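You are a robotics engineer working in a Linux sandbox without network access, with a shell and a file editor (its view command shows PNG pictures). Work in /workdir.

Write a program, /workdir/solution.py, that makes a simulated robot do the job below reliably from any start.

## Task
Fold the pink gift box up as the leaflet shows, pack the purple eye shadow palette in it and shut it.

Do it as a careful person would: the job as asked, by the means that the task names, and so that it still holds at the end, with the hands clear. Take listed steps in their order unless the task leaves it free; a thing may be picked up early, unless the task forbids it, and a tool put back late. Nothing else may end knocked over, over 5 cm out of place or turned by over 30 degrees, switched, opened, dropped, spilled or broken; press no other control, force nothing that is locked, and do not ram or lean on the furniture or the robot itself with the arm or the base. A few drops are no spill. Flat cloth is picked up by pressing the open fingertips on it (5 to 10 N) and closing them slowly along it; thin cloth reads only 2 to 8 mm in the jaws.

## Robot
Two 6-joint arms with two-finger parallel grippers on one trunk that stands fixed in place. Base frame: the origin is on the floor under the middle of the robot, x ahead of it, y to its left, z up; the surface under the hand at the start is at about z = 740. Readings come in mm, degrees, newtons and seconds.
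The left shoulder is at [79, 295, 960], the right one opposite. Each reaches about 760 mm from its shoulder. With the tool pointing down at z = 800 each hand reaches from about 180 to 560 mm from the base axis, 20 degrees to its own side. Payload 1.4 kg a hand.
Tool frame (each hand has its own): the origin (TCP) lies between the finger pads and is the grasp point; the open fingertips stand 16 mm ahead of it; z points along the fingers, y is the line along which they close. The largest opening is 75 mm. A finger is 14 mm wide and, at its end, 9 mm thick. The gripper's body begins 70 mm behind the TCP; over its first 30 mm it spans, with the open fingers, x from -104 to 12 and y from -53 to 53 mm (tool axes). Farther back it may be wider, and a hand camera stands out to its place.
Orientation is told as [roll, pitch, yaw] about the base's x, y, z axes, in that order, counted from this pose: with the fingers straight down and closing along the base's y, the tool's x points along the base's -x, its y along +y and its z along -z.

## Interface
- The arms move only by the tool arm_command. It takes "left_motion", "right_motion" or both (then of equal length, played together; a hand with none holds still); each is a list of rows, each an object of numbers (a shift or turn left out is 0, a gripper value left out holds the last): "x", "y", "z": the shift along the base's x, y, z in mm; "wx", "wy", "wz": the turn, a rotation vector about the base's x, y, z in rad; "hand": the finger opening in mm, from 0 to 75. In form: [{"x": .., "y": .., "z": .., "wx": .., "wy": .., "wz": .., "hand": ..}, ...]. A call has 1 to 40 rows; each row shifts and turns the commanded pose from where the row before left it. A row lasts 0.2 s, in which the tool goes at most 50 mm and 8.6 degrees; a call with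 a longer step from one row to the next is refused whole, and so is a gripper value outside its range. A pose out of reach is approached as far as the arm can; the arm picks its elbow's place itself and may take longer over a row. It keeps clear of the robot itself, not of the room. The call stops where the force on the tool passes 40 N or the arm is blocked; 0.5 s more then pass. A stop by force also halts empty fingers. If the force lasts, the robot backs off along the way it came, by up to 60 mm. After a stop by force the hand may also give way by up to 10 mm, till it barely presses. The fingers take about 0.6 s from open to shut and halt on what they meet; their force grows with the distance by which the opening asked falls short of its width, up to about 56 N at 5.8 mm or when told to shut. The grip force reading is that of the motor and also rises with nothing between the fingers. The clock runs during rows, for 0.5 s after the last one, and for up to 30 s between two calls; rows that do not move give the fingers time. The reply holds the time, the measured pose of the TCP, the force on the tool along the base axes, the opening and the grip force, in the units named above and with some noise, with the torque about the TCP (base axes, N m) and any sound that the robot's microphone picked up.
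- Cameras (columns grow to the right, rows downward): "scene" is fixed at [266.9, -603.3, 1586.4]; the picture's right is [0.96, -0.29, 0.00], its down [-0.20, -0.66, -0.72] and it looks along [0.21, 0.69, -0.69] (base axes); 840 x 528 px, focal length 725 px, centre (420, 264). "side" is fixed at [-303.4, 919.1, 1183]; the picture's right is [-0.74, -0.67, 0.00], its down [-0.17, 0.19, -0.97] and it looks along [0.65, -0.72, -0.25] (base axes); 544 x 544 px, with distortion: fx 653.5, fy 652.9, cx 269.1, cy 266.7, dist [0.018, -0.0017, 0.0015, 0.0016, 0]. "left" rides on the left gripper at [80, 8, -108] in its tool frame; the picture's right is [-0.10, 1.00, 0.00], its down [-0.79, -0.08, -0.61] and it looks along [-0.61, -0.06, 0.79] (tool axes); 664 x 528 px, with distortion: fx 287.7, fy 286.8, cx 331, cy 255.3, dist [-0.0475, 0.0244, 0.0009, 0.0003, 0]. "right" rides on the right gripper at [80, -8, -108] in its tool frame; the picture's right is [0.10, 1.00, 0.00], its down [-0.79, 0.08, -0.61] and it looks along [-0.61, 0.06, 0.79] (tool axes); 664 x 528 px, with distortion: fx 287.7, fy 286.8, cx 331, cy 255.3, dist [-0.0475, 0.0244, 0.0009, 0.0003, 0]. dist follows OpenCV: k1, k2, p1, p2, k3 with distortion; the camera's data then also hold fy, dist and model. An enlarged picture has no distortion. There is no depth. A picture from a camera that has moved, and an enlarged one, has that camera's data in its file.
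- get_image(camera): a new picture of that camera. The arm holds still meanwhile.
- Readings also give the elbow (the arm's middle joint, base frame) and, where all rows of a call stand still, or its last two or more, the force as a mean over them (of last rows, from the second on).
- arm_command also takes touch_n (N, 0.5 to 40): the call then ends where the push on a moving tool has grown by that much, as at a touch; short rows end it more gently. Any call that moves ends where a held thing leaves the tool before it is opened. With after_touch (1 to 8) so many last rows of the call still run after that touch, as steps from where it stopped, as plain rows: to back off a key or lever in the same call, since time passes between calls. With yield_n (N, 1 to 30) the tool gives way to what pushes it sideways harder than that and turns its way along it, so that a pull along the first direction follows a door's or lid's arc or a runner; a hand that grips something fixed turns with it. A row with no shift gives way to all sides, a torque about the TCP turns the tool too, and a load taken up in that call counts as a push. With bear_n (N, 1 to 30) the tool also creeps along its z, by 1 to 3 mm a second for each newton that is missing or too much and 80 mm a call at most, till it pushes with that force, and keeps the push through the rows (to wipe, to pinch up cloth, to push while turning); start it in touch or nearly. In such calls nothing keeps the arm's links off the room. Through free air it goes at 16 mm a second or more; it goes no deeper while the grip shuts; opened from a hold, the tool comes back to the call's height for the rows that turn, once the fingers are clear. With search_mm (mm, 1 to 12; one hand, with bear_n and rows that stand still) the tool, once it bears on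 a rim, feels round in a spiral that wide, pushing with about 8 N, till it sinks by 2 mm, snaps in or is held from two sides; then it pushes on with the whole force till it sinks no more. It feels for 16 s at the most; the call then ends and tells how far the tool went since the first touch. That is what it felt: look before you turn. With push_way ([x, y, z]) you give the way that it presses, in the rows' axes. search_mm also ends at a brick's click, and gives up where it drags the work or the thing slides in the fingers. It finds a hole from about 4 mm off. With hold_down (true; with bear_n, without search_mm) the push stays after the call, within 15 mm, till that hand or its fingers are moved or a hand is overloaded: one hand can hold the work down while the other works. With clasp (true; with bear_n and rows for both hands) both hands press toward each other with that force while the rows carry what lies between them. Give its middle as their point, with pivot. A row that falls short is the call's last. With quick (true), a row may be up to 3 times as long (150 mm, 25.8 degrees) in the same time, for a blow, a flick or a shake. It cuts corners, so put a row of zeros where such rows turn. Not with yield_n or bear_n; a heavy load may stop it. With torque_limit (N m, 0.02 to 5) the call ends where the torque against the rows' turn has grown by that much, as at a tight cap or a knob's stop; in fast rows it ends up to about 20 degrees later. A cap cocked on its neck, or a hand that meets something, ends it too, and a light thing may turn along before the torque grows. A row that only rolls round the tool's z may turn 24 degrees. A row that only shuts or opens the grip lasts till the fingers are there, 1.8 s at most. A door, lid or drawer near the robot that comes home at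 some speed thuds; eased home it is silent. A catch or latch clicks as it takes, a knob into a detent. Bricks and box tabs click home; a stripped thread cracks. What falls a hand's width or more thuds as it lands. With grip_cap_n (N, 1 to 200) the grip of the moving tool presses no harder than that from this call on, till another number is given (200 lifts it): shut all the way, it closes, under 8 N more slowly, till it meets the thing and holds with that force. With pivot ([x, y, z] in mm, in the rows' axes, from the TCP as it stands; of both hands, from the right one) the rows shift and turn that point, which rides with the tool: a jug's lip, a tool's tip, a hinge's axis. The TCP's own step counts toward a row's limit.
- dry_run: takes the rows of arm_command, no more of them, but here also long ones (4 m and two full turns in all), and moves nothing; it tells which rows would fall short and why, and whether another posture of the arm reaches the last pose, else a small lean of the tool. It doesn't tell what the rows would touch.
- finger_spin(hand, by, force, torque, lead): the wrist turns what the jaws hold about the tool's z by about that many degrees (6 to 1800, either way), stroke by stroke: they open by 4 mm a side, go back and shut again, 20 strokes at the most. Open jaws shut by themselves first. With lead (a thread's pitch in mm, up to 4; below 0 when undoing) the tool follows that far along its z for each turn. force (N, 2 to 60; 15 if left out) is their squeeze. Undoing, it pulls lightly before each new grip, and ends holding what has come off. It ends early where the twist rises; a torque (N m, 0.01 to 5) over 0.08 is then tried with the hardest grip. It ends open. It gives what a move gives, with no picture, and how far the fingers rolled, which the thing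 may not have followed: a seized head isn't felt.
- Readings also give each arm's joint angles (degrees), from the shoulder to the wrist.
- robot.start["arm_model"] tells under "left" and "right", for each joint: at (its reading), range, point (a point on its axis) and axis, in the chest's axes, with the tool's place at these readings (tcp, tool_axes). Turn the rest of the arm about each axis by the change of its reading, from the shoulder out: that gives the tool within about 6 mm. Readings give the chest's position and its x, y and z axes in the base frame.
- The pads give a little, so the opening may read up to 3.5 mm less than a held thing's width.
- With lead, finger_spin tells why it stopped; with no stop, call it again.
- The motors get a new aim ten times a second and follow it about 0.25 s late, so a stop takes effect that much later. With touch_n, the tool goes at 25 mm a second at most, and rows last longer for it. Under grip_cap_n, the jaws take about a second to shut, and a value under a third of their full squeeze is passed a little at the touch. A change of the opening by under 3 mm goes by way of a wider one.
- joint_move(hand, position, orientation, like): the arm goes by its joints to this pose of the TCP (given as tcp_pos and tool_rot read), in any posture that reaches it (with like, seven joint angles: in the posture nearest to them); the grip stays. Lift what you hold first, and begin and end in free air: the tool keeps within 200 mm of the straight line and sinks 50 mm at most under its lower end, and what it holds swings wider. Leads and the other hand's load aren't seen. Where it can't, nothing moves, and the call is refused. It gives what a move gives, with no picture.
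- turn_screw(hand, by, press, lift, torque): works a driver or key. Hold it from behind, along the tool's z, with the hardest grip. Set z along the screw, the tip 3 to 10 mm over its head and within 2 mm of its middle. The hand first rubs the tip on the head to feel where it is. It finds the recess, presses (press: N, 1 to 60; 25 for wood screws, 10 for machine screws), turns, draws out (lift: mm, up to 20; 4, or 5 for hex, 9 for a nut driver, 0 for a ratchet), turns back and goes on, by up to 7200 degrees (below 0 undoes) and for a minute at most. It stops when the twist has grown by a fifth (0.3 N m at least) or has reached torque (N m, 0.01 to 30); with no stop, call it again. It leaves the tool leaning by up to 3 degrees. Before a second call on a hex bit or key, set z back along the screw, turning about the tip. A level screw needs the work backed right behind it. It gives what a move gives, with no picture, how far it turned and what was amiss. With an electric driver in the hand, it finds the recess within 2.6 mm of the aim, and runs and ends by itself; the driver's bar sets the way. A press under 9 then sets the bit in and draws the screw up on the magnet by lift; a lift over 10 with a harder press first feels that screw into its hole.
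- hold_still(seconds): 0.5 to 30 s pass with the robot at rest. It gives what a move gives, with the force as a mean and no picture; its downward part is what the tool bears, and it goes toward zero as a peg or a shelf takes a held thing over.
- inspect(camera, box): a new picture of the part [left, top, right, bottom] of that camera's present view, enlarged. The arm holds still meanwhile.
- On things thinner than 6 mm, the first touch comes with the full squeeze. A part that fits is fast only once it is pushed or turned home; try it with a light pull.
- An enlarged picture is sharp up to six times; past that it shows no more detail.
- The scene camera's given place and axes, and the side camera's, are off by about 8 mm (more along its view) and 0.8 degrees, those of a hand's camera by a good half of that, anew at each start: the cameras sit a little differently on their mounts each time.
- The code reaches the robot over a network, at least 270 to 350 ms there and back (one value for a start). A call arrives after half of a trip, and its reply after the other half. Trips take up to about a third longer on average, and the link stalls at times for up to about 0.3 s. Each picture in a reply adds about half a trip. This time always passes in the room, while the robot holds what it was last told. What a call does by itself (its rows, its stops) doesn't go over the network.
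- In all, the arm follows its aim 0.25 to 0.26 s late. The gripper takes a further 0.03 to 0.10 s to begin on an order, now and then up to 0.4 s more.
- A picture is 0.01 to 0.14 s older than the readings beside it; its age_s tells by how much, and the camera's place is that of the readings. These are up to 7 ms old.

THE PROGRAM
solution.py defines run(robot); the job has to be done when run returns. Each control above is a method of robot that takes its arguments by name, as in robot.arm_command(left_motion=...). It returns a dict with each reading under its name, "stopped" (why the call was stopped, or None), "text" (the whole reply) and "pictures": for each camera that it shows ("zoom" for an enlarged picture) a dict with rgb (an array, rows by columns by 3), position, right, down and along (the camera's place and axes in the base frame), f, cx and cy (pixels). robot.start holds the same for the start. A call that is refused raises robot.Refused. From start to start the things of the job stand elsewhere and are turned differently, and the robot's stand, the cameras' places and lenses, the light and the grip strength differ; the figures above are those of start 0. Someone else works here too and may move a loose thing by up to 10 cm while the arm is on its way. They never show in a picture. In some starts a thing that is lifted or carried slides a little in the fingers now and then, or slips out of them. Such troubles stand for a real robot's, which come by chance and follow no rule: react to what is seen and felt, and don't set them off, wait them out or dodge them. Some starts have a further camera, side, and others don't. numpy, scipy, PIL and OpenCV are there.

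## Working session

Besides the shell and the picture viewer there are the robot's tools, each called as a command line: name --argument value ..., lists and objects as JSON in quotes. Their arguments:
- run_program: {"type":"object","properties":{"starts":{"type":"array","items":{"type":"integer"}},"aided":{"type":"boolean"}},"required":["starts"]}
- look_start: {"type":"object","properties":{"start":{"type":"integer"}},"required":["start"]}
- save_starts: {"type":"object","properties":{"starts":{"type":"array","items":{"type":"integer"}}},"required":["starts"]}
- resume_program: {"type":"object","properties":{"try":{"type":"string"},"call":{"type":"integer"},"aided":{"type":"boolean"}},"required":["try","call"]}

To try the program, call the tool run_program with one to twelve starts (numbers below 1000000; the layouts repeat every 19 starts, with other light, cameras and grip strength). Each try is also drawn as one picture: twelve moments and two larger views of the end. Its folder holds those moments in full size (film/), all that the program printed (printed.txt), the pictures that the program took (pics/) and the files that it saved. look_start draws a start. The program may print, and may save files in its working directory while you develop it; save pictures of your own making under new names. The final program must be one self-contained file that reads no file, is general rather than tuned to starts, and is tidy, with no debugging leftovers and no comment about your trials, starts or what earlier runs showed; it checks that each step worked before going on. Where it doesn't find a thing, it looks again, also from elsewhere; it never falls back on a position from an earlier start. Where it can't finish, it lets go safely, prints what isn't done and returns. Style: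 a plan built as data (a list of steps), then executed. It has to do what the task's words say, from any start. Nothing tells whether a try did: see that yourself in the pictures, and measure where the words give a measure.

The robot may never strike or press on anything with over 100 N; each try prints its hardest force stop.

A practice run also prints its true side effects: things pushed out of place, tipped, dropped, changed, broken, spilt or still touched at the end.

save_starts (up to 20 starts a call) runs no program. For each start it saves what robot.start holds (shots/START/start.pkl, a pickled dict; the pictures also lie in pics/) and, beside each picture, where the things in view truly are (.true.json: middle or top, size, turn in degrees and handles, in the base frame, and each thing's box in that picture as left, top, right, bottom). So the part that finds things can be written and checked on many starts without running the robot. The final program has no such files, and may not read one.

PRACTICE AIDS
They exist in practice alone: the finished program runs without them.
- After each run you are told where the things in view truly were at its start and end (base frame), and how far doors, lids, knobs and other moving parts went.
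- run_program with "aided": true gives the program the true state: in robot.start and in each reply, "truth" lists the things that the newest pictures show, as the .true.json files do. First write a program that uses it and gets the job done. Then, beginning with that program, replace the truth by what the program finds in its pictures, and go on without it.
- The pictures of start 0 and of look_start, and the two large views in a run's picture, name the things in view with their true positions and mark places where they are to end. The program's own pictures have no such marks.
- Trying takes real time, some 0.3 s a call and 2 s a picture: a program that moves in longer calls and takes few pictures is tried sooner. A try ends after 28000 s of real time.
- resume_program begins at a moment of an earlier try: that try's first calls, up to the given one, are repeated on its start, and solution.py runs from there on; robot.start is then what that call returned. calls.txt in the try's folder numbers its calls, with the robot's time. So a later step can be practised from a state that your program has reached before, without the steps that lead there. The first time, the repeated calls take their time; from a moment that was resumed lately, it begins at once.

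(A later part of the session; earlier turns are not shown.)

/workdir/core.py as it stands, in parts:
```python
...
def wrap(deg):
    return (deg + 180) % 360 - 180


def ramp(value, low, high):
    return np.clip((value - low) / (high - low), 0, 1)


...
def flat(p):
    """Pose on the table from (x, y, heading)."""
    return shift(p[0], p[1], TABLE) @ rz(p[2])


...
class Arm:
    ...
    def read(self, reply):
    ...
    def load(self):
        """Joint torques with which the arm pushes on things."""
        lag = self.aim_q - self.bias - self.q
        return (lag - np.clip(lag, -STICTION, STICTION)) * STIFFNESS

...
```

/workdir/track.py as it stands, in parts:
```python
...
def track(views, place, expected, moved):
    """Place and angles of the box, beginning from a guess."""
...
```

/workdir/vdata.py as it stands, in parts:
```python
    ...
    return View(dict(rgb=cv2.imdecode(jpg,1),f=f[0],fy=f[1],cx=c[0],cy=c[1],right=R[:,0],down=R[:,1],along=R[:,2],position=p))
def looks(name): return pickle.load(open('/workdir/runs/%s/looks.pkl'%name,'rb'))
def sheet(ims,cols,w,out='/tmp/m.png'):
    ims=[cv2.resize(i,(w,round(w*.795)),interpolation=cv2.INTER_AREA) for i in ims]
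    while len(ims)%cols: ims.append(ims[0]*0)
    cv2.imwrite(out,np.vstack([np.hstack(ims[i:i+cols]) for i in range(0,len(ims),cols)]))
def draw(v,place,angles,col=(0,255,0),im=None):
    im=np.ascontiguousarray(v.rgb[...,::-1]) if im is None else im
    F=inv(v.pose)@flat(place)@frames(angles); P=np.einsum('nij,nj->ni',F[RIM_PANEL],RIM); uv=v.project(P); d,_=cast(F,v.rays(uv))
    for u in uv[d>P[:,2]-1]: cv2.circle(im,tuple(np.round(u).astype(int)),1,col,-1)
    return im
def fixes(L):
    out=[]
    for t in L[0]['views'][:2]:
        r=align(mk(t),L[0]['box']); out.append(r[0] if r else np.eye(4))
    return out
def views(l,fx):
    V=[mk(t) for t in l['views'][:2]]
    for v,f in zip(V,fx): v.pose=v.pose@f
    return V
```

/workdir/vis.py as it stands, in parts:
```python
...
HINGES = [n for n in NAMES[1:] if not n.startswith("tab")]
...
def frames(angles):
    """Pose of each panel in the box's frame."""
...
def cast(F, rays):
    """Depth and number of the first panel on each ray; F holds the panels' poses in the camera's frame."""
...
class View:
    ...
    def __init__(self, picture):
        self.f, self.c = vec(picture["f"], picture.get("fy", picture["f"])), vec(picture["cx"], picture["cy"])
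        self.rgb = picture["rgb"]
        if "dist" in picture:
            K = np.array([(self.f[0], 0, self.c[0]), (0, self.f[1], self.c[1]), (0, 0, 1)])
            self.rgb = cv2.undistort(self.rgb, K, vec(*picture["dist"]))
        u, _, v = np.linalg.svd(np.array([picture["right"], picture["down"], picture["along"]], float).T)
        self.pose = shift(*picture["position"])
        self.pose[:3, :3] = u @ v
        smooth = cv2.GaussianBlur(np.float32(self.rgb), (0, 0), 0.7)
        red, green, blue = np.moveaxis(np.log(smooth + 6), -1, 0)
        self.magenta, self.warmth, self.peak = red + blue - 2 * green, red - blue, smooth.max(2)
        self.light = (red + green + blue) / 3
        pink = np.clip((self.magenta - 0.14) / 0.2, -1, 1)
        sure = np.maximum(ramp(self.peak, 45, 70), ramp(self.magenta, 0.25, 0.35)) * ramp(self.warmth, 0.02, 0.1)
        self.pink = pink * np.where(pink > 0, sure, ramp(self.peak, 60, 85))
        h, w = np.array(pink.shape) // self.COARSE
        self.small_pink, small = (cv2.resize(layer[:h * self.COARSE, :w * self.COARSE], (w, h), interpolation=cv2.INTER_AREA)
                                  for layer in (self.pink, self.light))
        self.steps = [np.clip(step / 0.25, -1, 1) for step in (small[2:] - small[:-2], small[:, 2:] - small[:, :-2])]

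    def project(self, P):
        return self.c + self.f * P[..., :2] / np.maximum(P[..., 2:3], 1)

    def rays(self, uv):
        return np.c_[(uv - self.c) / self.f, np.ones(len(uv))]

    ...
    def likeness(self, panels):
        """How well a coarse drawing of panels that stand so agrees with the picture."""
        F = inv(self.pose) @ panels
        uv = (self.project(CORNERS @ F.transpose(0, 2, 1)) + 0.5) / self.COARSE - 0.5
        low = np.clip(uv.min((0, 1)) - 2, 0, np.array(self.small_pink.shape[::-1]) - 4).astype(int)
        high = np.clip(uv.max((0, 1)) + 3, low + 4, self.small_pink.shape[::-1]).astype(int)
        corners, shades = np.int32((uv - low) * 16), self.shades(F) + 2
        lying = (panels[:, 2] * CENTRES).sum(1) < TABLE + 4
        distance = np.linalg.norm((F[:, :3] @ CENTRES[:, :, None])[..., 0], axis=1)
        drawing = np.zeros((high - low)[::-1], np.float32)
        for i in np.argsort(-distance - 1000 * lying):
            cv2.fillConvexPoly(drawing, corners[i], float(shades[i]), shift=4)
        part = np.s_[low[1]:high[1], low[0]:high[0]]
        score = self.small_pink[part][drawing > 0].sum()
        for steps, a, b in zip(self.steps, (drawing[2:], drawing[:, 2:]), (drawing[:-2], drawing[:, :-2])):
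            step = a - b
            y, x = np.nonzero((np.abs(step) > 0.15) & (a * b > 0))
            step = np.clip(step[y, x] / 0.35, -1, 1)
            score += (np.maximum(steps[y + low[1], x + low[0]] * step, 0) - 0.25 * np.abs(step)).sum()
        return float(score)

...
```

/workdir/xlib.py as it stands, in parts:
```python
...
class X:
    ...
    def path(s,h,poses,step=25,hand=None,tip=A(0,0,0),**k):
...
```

View /tmp/m.png

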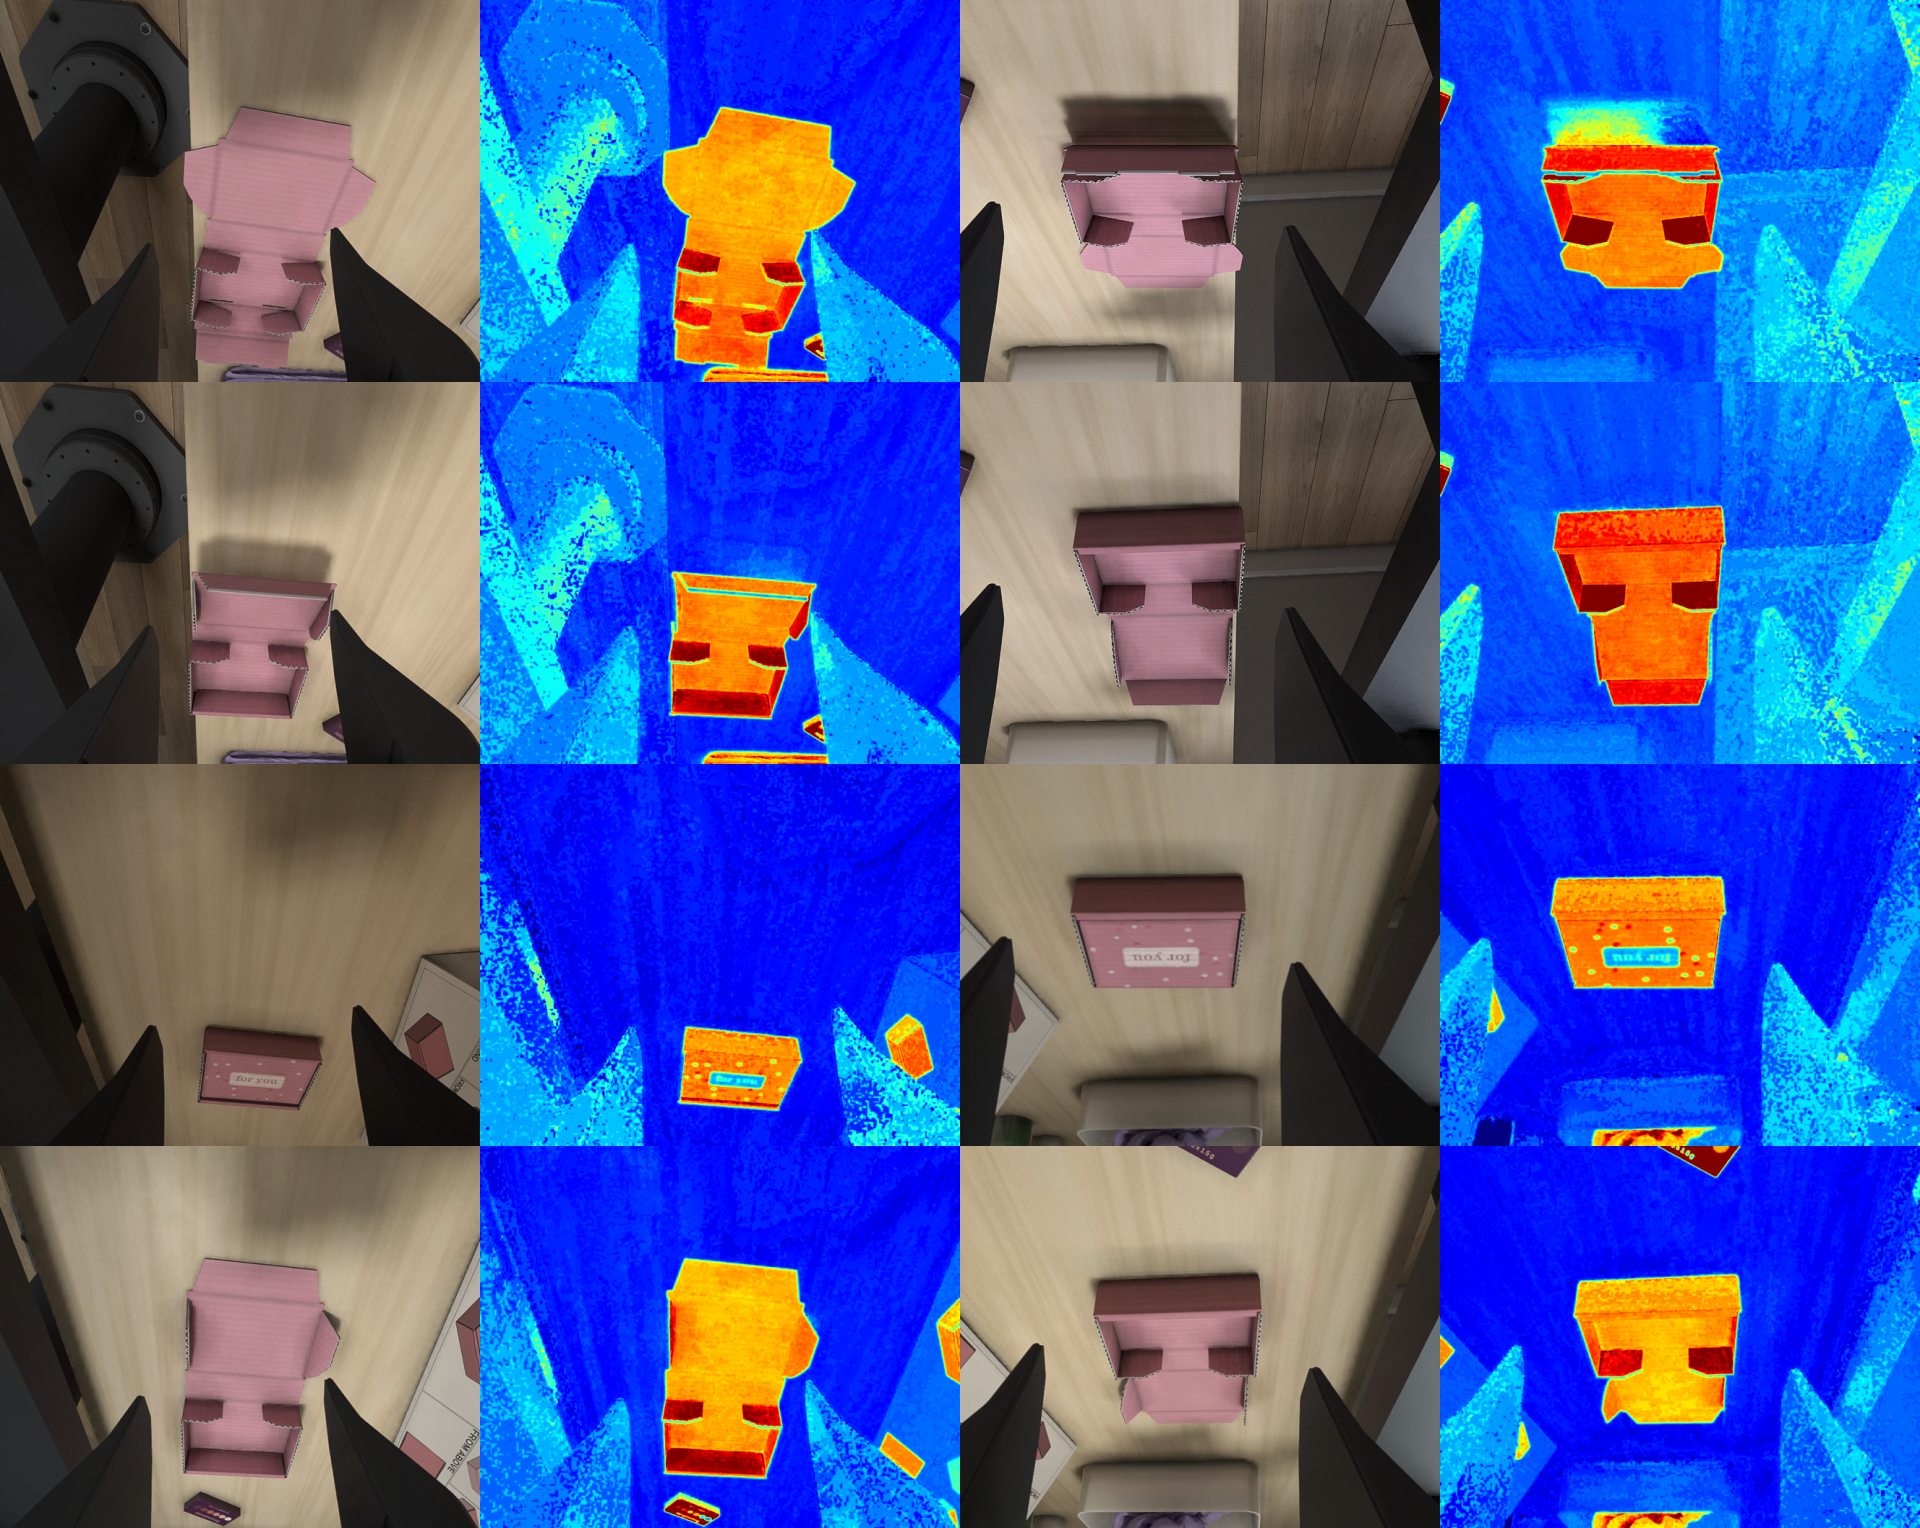

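```bash
cd /workdir; cat > /tmp/e4.py <<'EOF'
def rep(a,b,n=1):
    global s
    assert s.count(a)>=1,a
    s=s.replace(a,b,n)
p='/workdir/vis.py'; s=open(p).read()
rep('''        h, w = np.array(pink.shape) // self.COARSE
        self.small_pink, small = (cv2.resize(layer[:h * self.COARSE, :w * self.COARSE], (w, h), interpolation=cv2.INTER_AREA)
                                  for layer in (self.pink, self.light))
''','''        table = (self.pink <= np.percentile(self.pink, 20) + 0.1)
        self.table_magenta, self.table_light = np.median(self.magenta[table]), np.percentile(self.light[table], 70)
        over = self.magenta - self.table_magenta
        card = ramp(over, 0.28, 0.4) * sure - ramp(over, 0.2, 0.08) * ramp(self.peak, 40, 65)
        h, w = np.array(pink.shape) // self.COARSE
        self.card, small = (cv2.resize(np.float32(layer[:h * self.COARSE, :w * self.COARSE]), (w, h), interpolation=cv2.INTER_AREA)
                            for layer in (card, self.light))
        self.shade = small - self.table_light + 2.7
''')
s=s.replace("self.small_pink.shape","self.card.shape")
rep('''        score = self.small_pink[part][drawing > 0].sum()
''','''        drawn = drawing > 0
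        card, off = self.card[part][drawn], np.abs(self.shade[part][drawn] - drawing[drawn])
        score = (card - np.maximum(card, 0) * ramp(off, 0.4, 0.9)).sum()
''')
open(p,'w').write(s)
EOF
python3 /tmp/e4.py; cat > /tmp/t1.py <<'EOF'
import sys; sys.path.insert(0,'/workdir')
from vdata import *
cv2.setNumThreads(1)
def test(name,verbose=False):
    L=looks(name); fx=fixes(L); ang={}; out=[]
    for l in L[1:]:
        V=views(l,fx); t0=time.process_time(); T=l['angles']
        place,ang,q,n=track(V,l['before'][0],ang,l['moved']); dt=time.process_time()-t0
        e={k:ang[k]-T.get(k,0) for k in HINGES if k in l['fresh'] and k not in('top','inner')}; e['curl']=ang['top']+ang['inner']-T['top']-T['inner']
        if T['front']>80 and T['top']+T['inner']>170: e.pop('fearL',0); e.pop('fearR',0)
        d=place-l['box']; d[2]=wrap(d[2]); out.append((l['call'],place,dict(ang),q,n,d,e,T,l['moved'],dt))
    pickle.dump(out,open('/tmp/tr_%s.pkl'%name,'wb'))
for n in sys.argv[1:]: test(n)
EOF
cat > /tmp/t4.py <<'EOF'
import sys,glob; sys.path.insert(0,'/workdir')
from vdata import *
R=[(f[8:-4],)+r for f in sorted(glob.glob('/tmp/tr_%s*.pkl'%sys.argv[1])) for r in pickle.load(open(f,'rb'))]
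D=np.array([r[6] for r in R]); print(len(R),'pose mean',D.mean(0),'sd',D.std(0),'max',np.abs(D).max(0),'q min %.2f'%min(r[4] for r in R),'dt %.1f'%np.mean([r[10] for r in R]))
G={}
for name,call,place,ang,q,n,d,e,T,moved,dt in R:
    for k,v in e.items():
        t=T.get(k,T['top']+T['inner']); g=k if k[:4]=='wing' else k.rstrip('LR'); b=int(np.digitize(t,[3,28,66,84,130])); G.setdefault((g,b),[]).append((v,t,name[4:].replace('start','')+':%d'%call))
for (g,b),x in sorted(G.items()):
    v=np.array([a[0] for a in x]); w=sorted(x,key=lambda a:-abs(a[0]-np.median(v)))[:3]
    print('%-6s ~%3.0f n=%3d  med %5.1f sd %4.1f '%(g,np.median([a[1] for a in x]),len(v),np.median(v),v.std()),' '.join('%s(%+.0f)'%(a[2],a[0]) for a in w if abs(a[0]-np.median(v))>4))
print([(r[0][9:],r[1],r[6]) for r in R if np.abs(r[6]).max()>2.5])
EOF
cat > /tmp/all.sh <<'EOF'
export OMP_NUM_THREADS=1 OPENBLAS_NUM_THREADS=1; cd /workdir; ls runs | grep "^$1" | xargs -P2 -n1 python3 /tmp/t1.py; python3 /tmp/t4.py $1
EOF
time bash /tmp/all.sh 046
```

```text
290 pose mean [ 0.3  0.7 -0.1] sd [0.8 1.1 0.4] max [3.  3.4 1.1] q min 0.96 dt 1.4
back   ~  0 n=262  med   0.1 sd  1.1  22:415(-4)
back   ~ 22 n=  7  med -13.0 sd  5.7  24:479(-2) 26:477(-3) 34:449(-3)
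back   ~ 48 n= 14  med -12.9 sd  4.3  19:513(-3) 20:564(-4) 27:515(-7)
back   ~ 87 n=  7  med   1.3 sd  1.1  
bear   ~ -0 n=202  med   0.3 sd  0.9  25:128(-7) 25:138(-4)
bear   ~ 90 n=364  med   0.5 sd  1.4  25:420(-5) 20:589(-4) 24:533(+5)
curl   ~  0 n=121  med   0.3 sd  1.2  
curl   ~ 15 n= 38  med   0.1 sd  6.4  26:286(-19) 34:288(-17) 27:315(-16)
curl   ~ 64 n=  8  med   2.7 sd  2.4  25:385(-4)
curl   ~ 75 n=  2  med   2.7 sd  0.3  
curl   ~107 n=  2  med   1.8 sd  0.5  
curl   ~179 n=119  med  -4.1 sd  1.4  20:589(-8) 20:564(-8)
fear   ~ -0 n= 93  med   0.4 sd  1.8  34:152(+7) 34:162(+7) 26:173(+6)
fear   ~ 79 n= 79  med  -0.5 sd  1.8  24:200(-5)
flap   ~  0 n=230  med   0.5 sd  1.0  20:272(+6) 25:249(+5) 25:296(+5)
flap   ~ 13 n=  7  med   0.5 sd  1.1  
flap   ~ 58 n= 32  med  -3.3 sd  3.7  24:490(-12) 24:508(-10) 22:438(-9)
flap   ~ 69 n=  4  med -10.9 sd  3.2  19:472(-6)
flap   ~ 85 n=  6  med -27.0 sd  7.3  34:504(-43) 20:589(-21) 24:533(-23)
front  ~  0 n= 19  med  -0.3 sd  0.6  
front  ~ 47 n= 15  med  -0.4 sd  3.0  26:286(+7) 27:315(+5) 34:288(+5)
front  ~ 89 n=111  med  -0.2 sd  1.4  27:515(+6) 20:564(+4)
lid    ~  0 n=281  med  -0.1 sd  4.4  22:438(+23) 24:490(+23) 19:484(+20)
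lid    ~ 94 n=  5  med  -1.5 sd  0.8  
side   ~  0 n= 44  med  -0.1 sd 15.0  25:148(+65) 25:138(+64) 25:128(+48)
side   ~ 12 n= 13  med  -0.4 sd  1.7  19:141(-6)
side   ~ 51 n= 14  med   2.1 sd  3.0  19:131(-7) 19:123(-4)
side   ~ 81 n=172  med   2.8 sd  2.0  34:113(-10) 27:156(-3) 27:166(-3)
side   ~ 89 n= 34  med   3.6 sd  1.8  26:376(+10) 26:386(+10) 26:366(+10)
wingL  ~  0 n=188  med   0.3 sd  1.0  20:272(+7) 19:287(+6)
wingL  ~ 14 n=  7  med   0.6 sd  2.5  19:392(+5)
wingL  ~ 58 n=  4  med   3.8 sd  0.3  
wingL  ~ 73 n=  3  med   4.0 sd  0.1  
wingL  ~ 93 n= 79  med   7.5 sd  3.3  19:538(-11) 20:548(-4) 26:416(+14)
wingR  ~  0 n=209  med   0.0 sd  0.8  
wingR  ~ 13 n=  7  med  -4.0 sd  1.7  
wingR  ~ 55 n=  6  med   4.5 sd  0.4  
wingR  ~ 67 n=  4  med   3.9 sd  0.1  
wingR  ~ 94 n= 49  med   4.6 sd  3.3  20:495(+16) 20:505(+16) 22:438(+12)
[('19', 287, array([1.3, 2.6, 0.5])), ('19', 359, array([-0.5,  3.2, -0. ])), ('19', 382, array([0.1, 3. , 0.1])), ('19', 422, array([-1.2,  2.8,  0.9])), ('19', 484, array([ 1.2,  3.4, -0.2])), ('19', 538, array([ 0.1,  2.6, -0.2])), ('24', 247, array([-0. ,  2.5,  0.5])), ('24', 287, array([0.4, 2.6, 0.3])), ('26', 253, array([0.5, 2.7, 0.2])), ('26', 263, array([ 1.6,  3. , -0.4])), ('26', 277, array([ 1.4,  2.8, -0.2])), ('26', 320, array([-0.4,  2.8, -0.3])), ('27', 349, array([ 1.1,  2.5, -0.6])), ('27', 515, array([-0.1, -2.9, -0.5])), ('34', 255, array([3. , 1. , 0.3]))]
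real	3m42.295s
user	7m11.211s
sys	0m3.430s
```

```bash
cd /workdir; cat > /tmp/t5.py <<'EOF'
import sys; sys.path.insert(0,'/workdir')
from vdata import *
ims=[]
for name,call in(('046_start22',438),('046_start19',513),('046_start26',286)):
    L=looks(name); fx=fixes(L); l=next(l for l in L if l['call']==call); print({k:round(v) for k,v in l['angles'].items()})
    for v in views(l,fx):
        F=inv(v.pose)@flat(l['box'])@frames(l['angles']); ks=[NAMES.index(n) for n in(('flap','wingL','wingR','back') if call>300 else('front','inner','sideL','sideR'))]
        uv=v.project(CORNERS@F.transpose(0,2,1))[ks].reshape(-1,2); c=(uv.min(0)+uv.max(0))/2; h=max((uv.max(0)-uv.min(0))*(.795,1))/2+6; k=380/h
        im=cv2.warpAffine(v.rgb[...,::-1],np.array([[1,0,-c[0]+h/.795],[0,1,-c[1]+h]])*k,(956,760),flags=cv2.INTER_CUBIC); im=np.uint8(255*(im/255.)**.7)
        for z,col in((0,(255,0,0)),(3,(0,160,0))):
            X=RIM.copy(); X[:,2]=z; P=np.einsum('nij,nj->ni',F[RIM_PANEL],X); u=v.project(P); d,_=cast(F,v.rays(u))
            for q in ((u-c+(h/.795,h))*k)[d>P[:,2]-4]: cv2.circle(im,tuple(np.round(q).astype(int)),2,col,-1)
        ims.append(im)
sheet(ims,2,860)
EOF
python3 /tmp/t5.py
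```

```text
{'sideL': 89, 'sideR': 89, 'fearL': 90, 'fearR': 90, 'bearL': 90, 'bearR': 90, 'front': 89, 'top': 88, 'inner': 91, 'back': 48, 'lid': 1, 'flap': 62, 'wingL': 94, 'wingR': 91}
{'sideL': 89, 'sideR': 89, 'fearL': 90, 'fearR': 90, 'bearL': 91, 'bearR': 90, 'front': 89, 'top': 87, 'inner': 92, 'back': 47, 'lid': 1, 'flap': 62, 'wingL': 95, 'wingR': 93}
{'sideL': 81, 'sideR': 76, 'fearL': 79, 'fearR': 78, 'bearL': 91, 'bearR': 90, 'front': 47, 'top': 5, 'inner': 14, 'back': 0, 'lid': 0, 'flap': 1, 'wingL': 0, 'wingR': 0}
```

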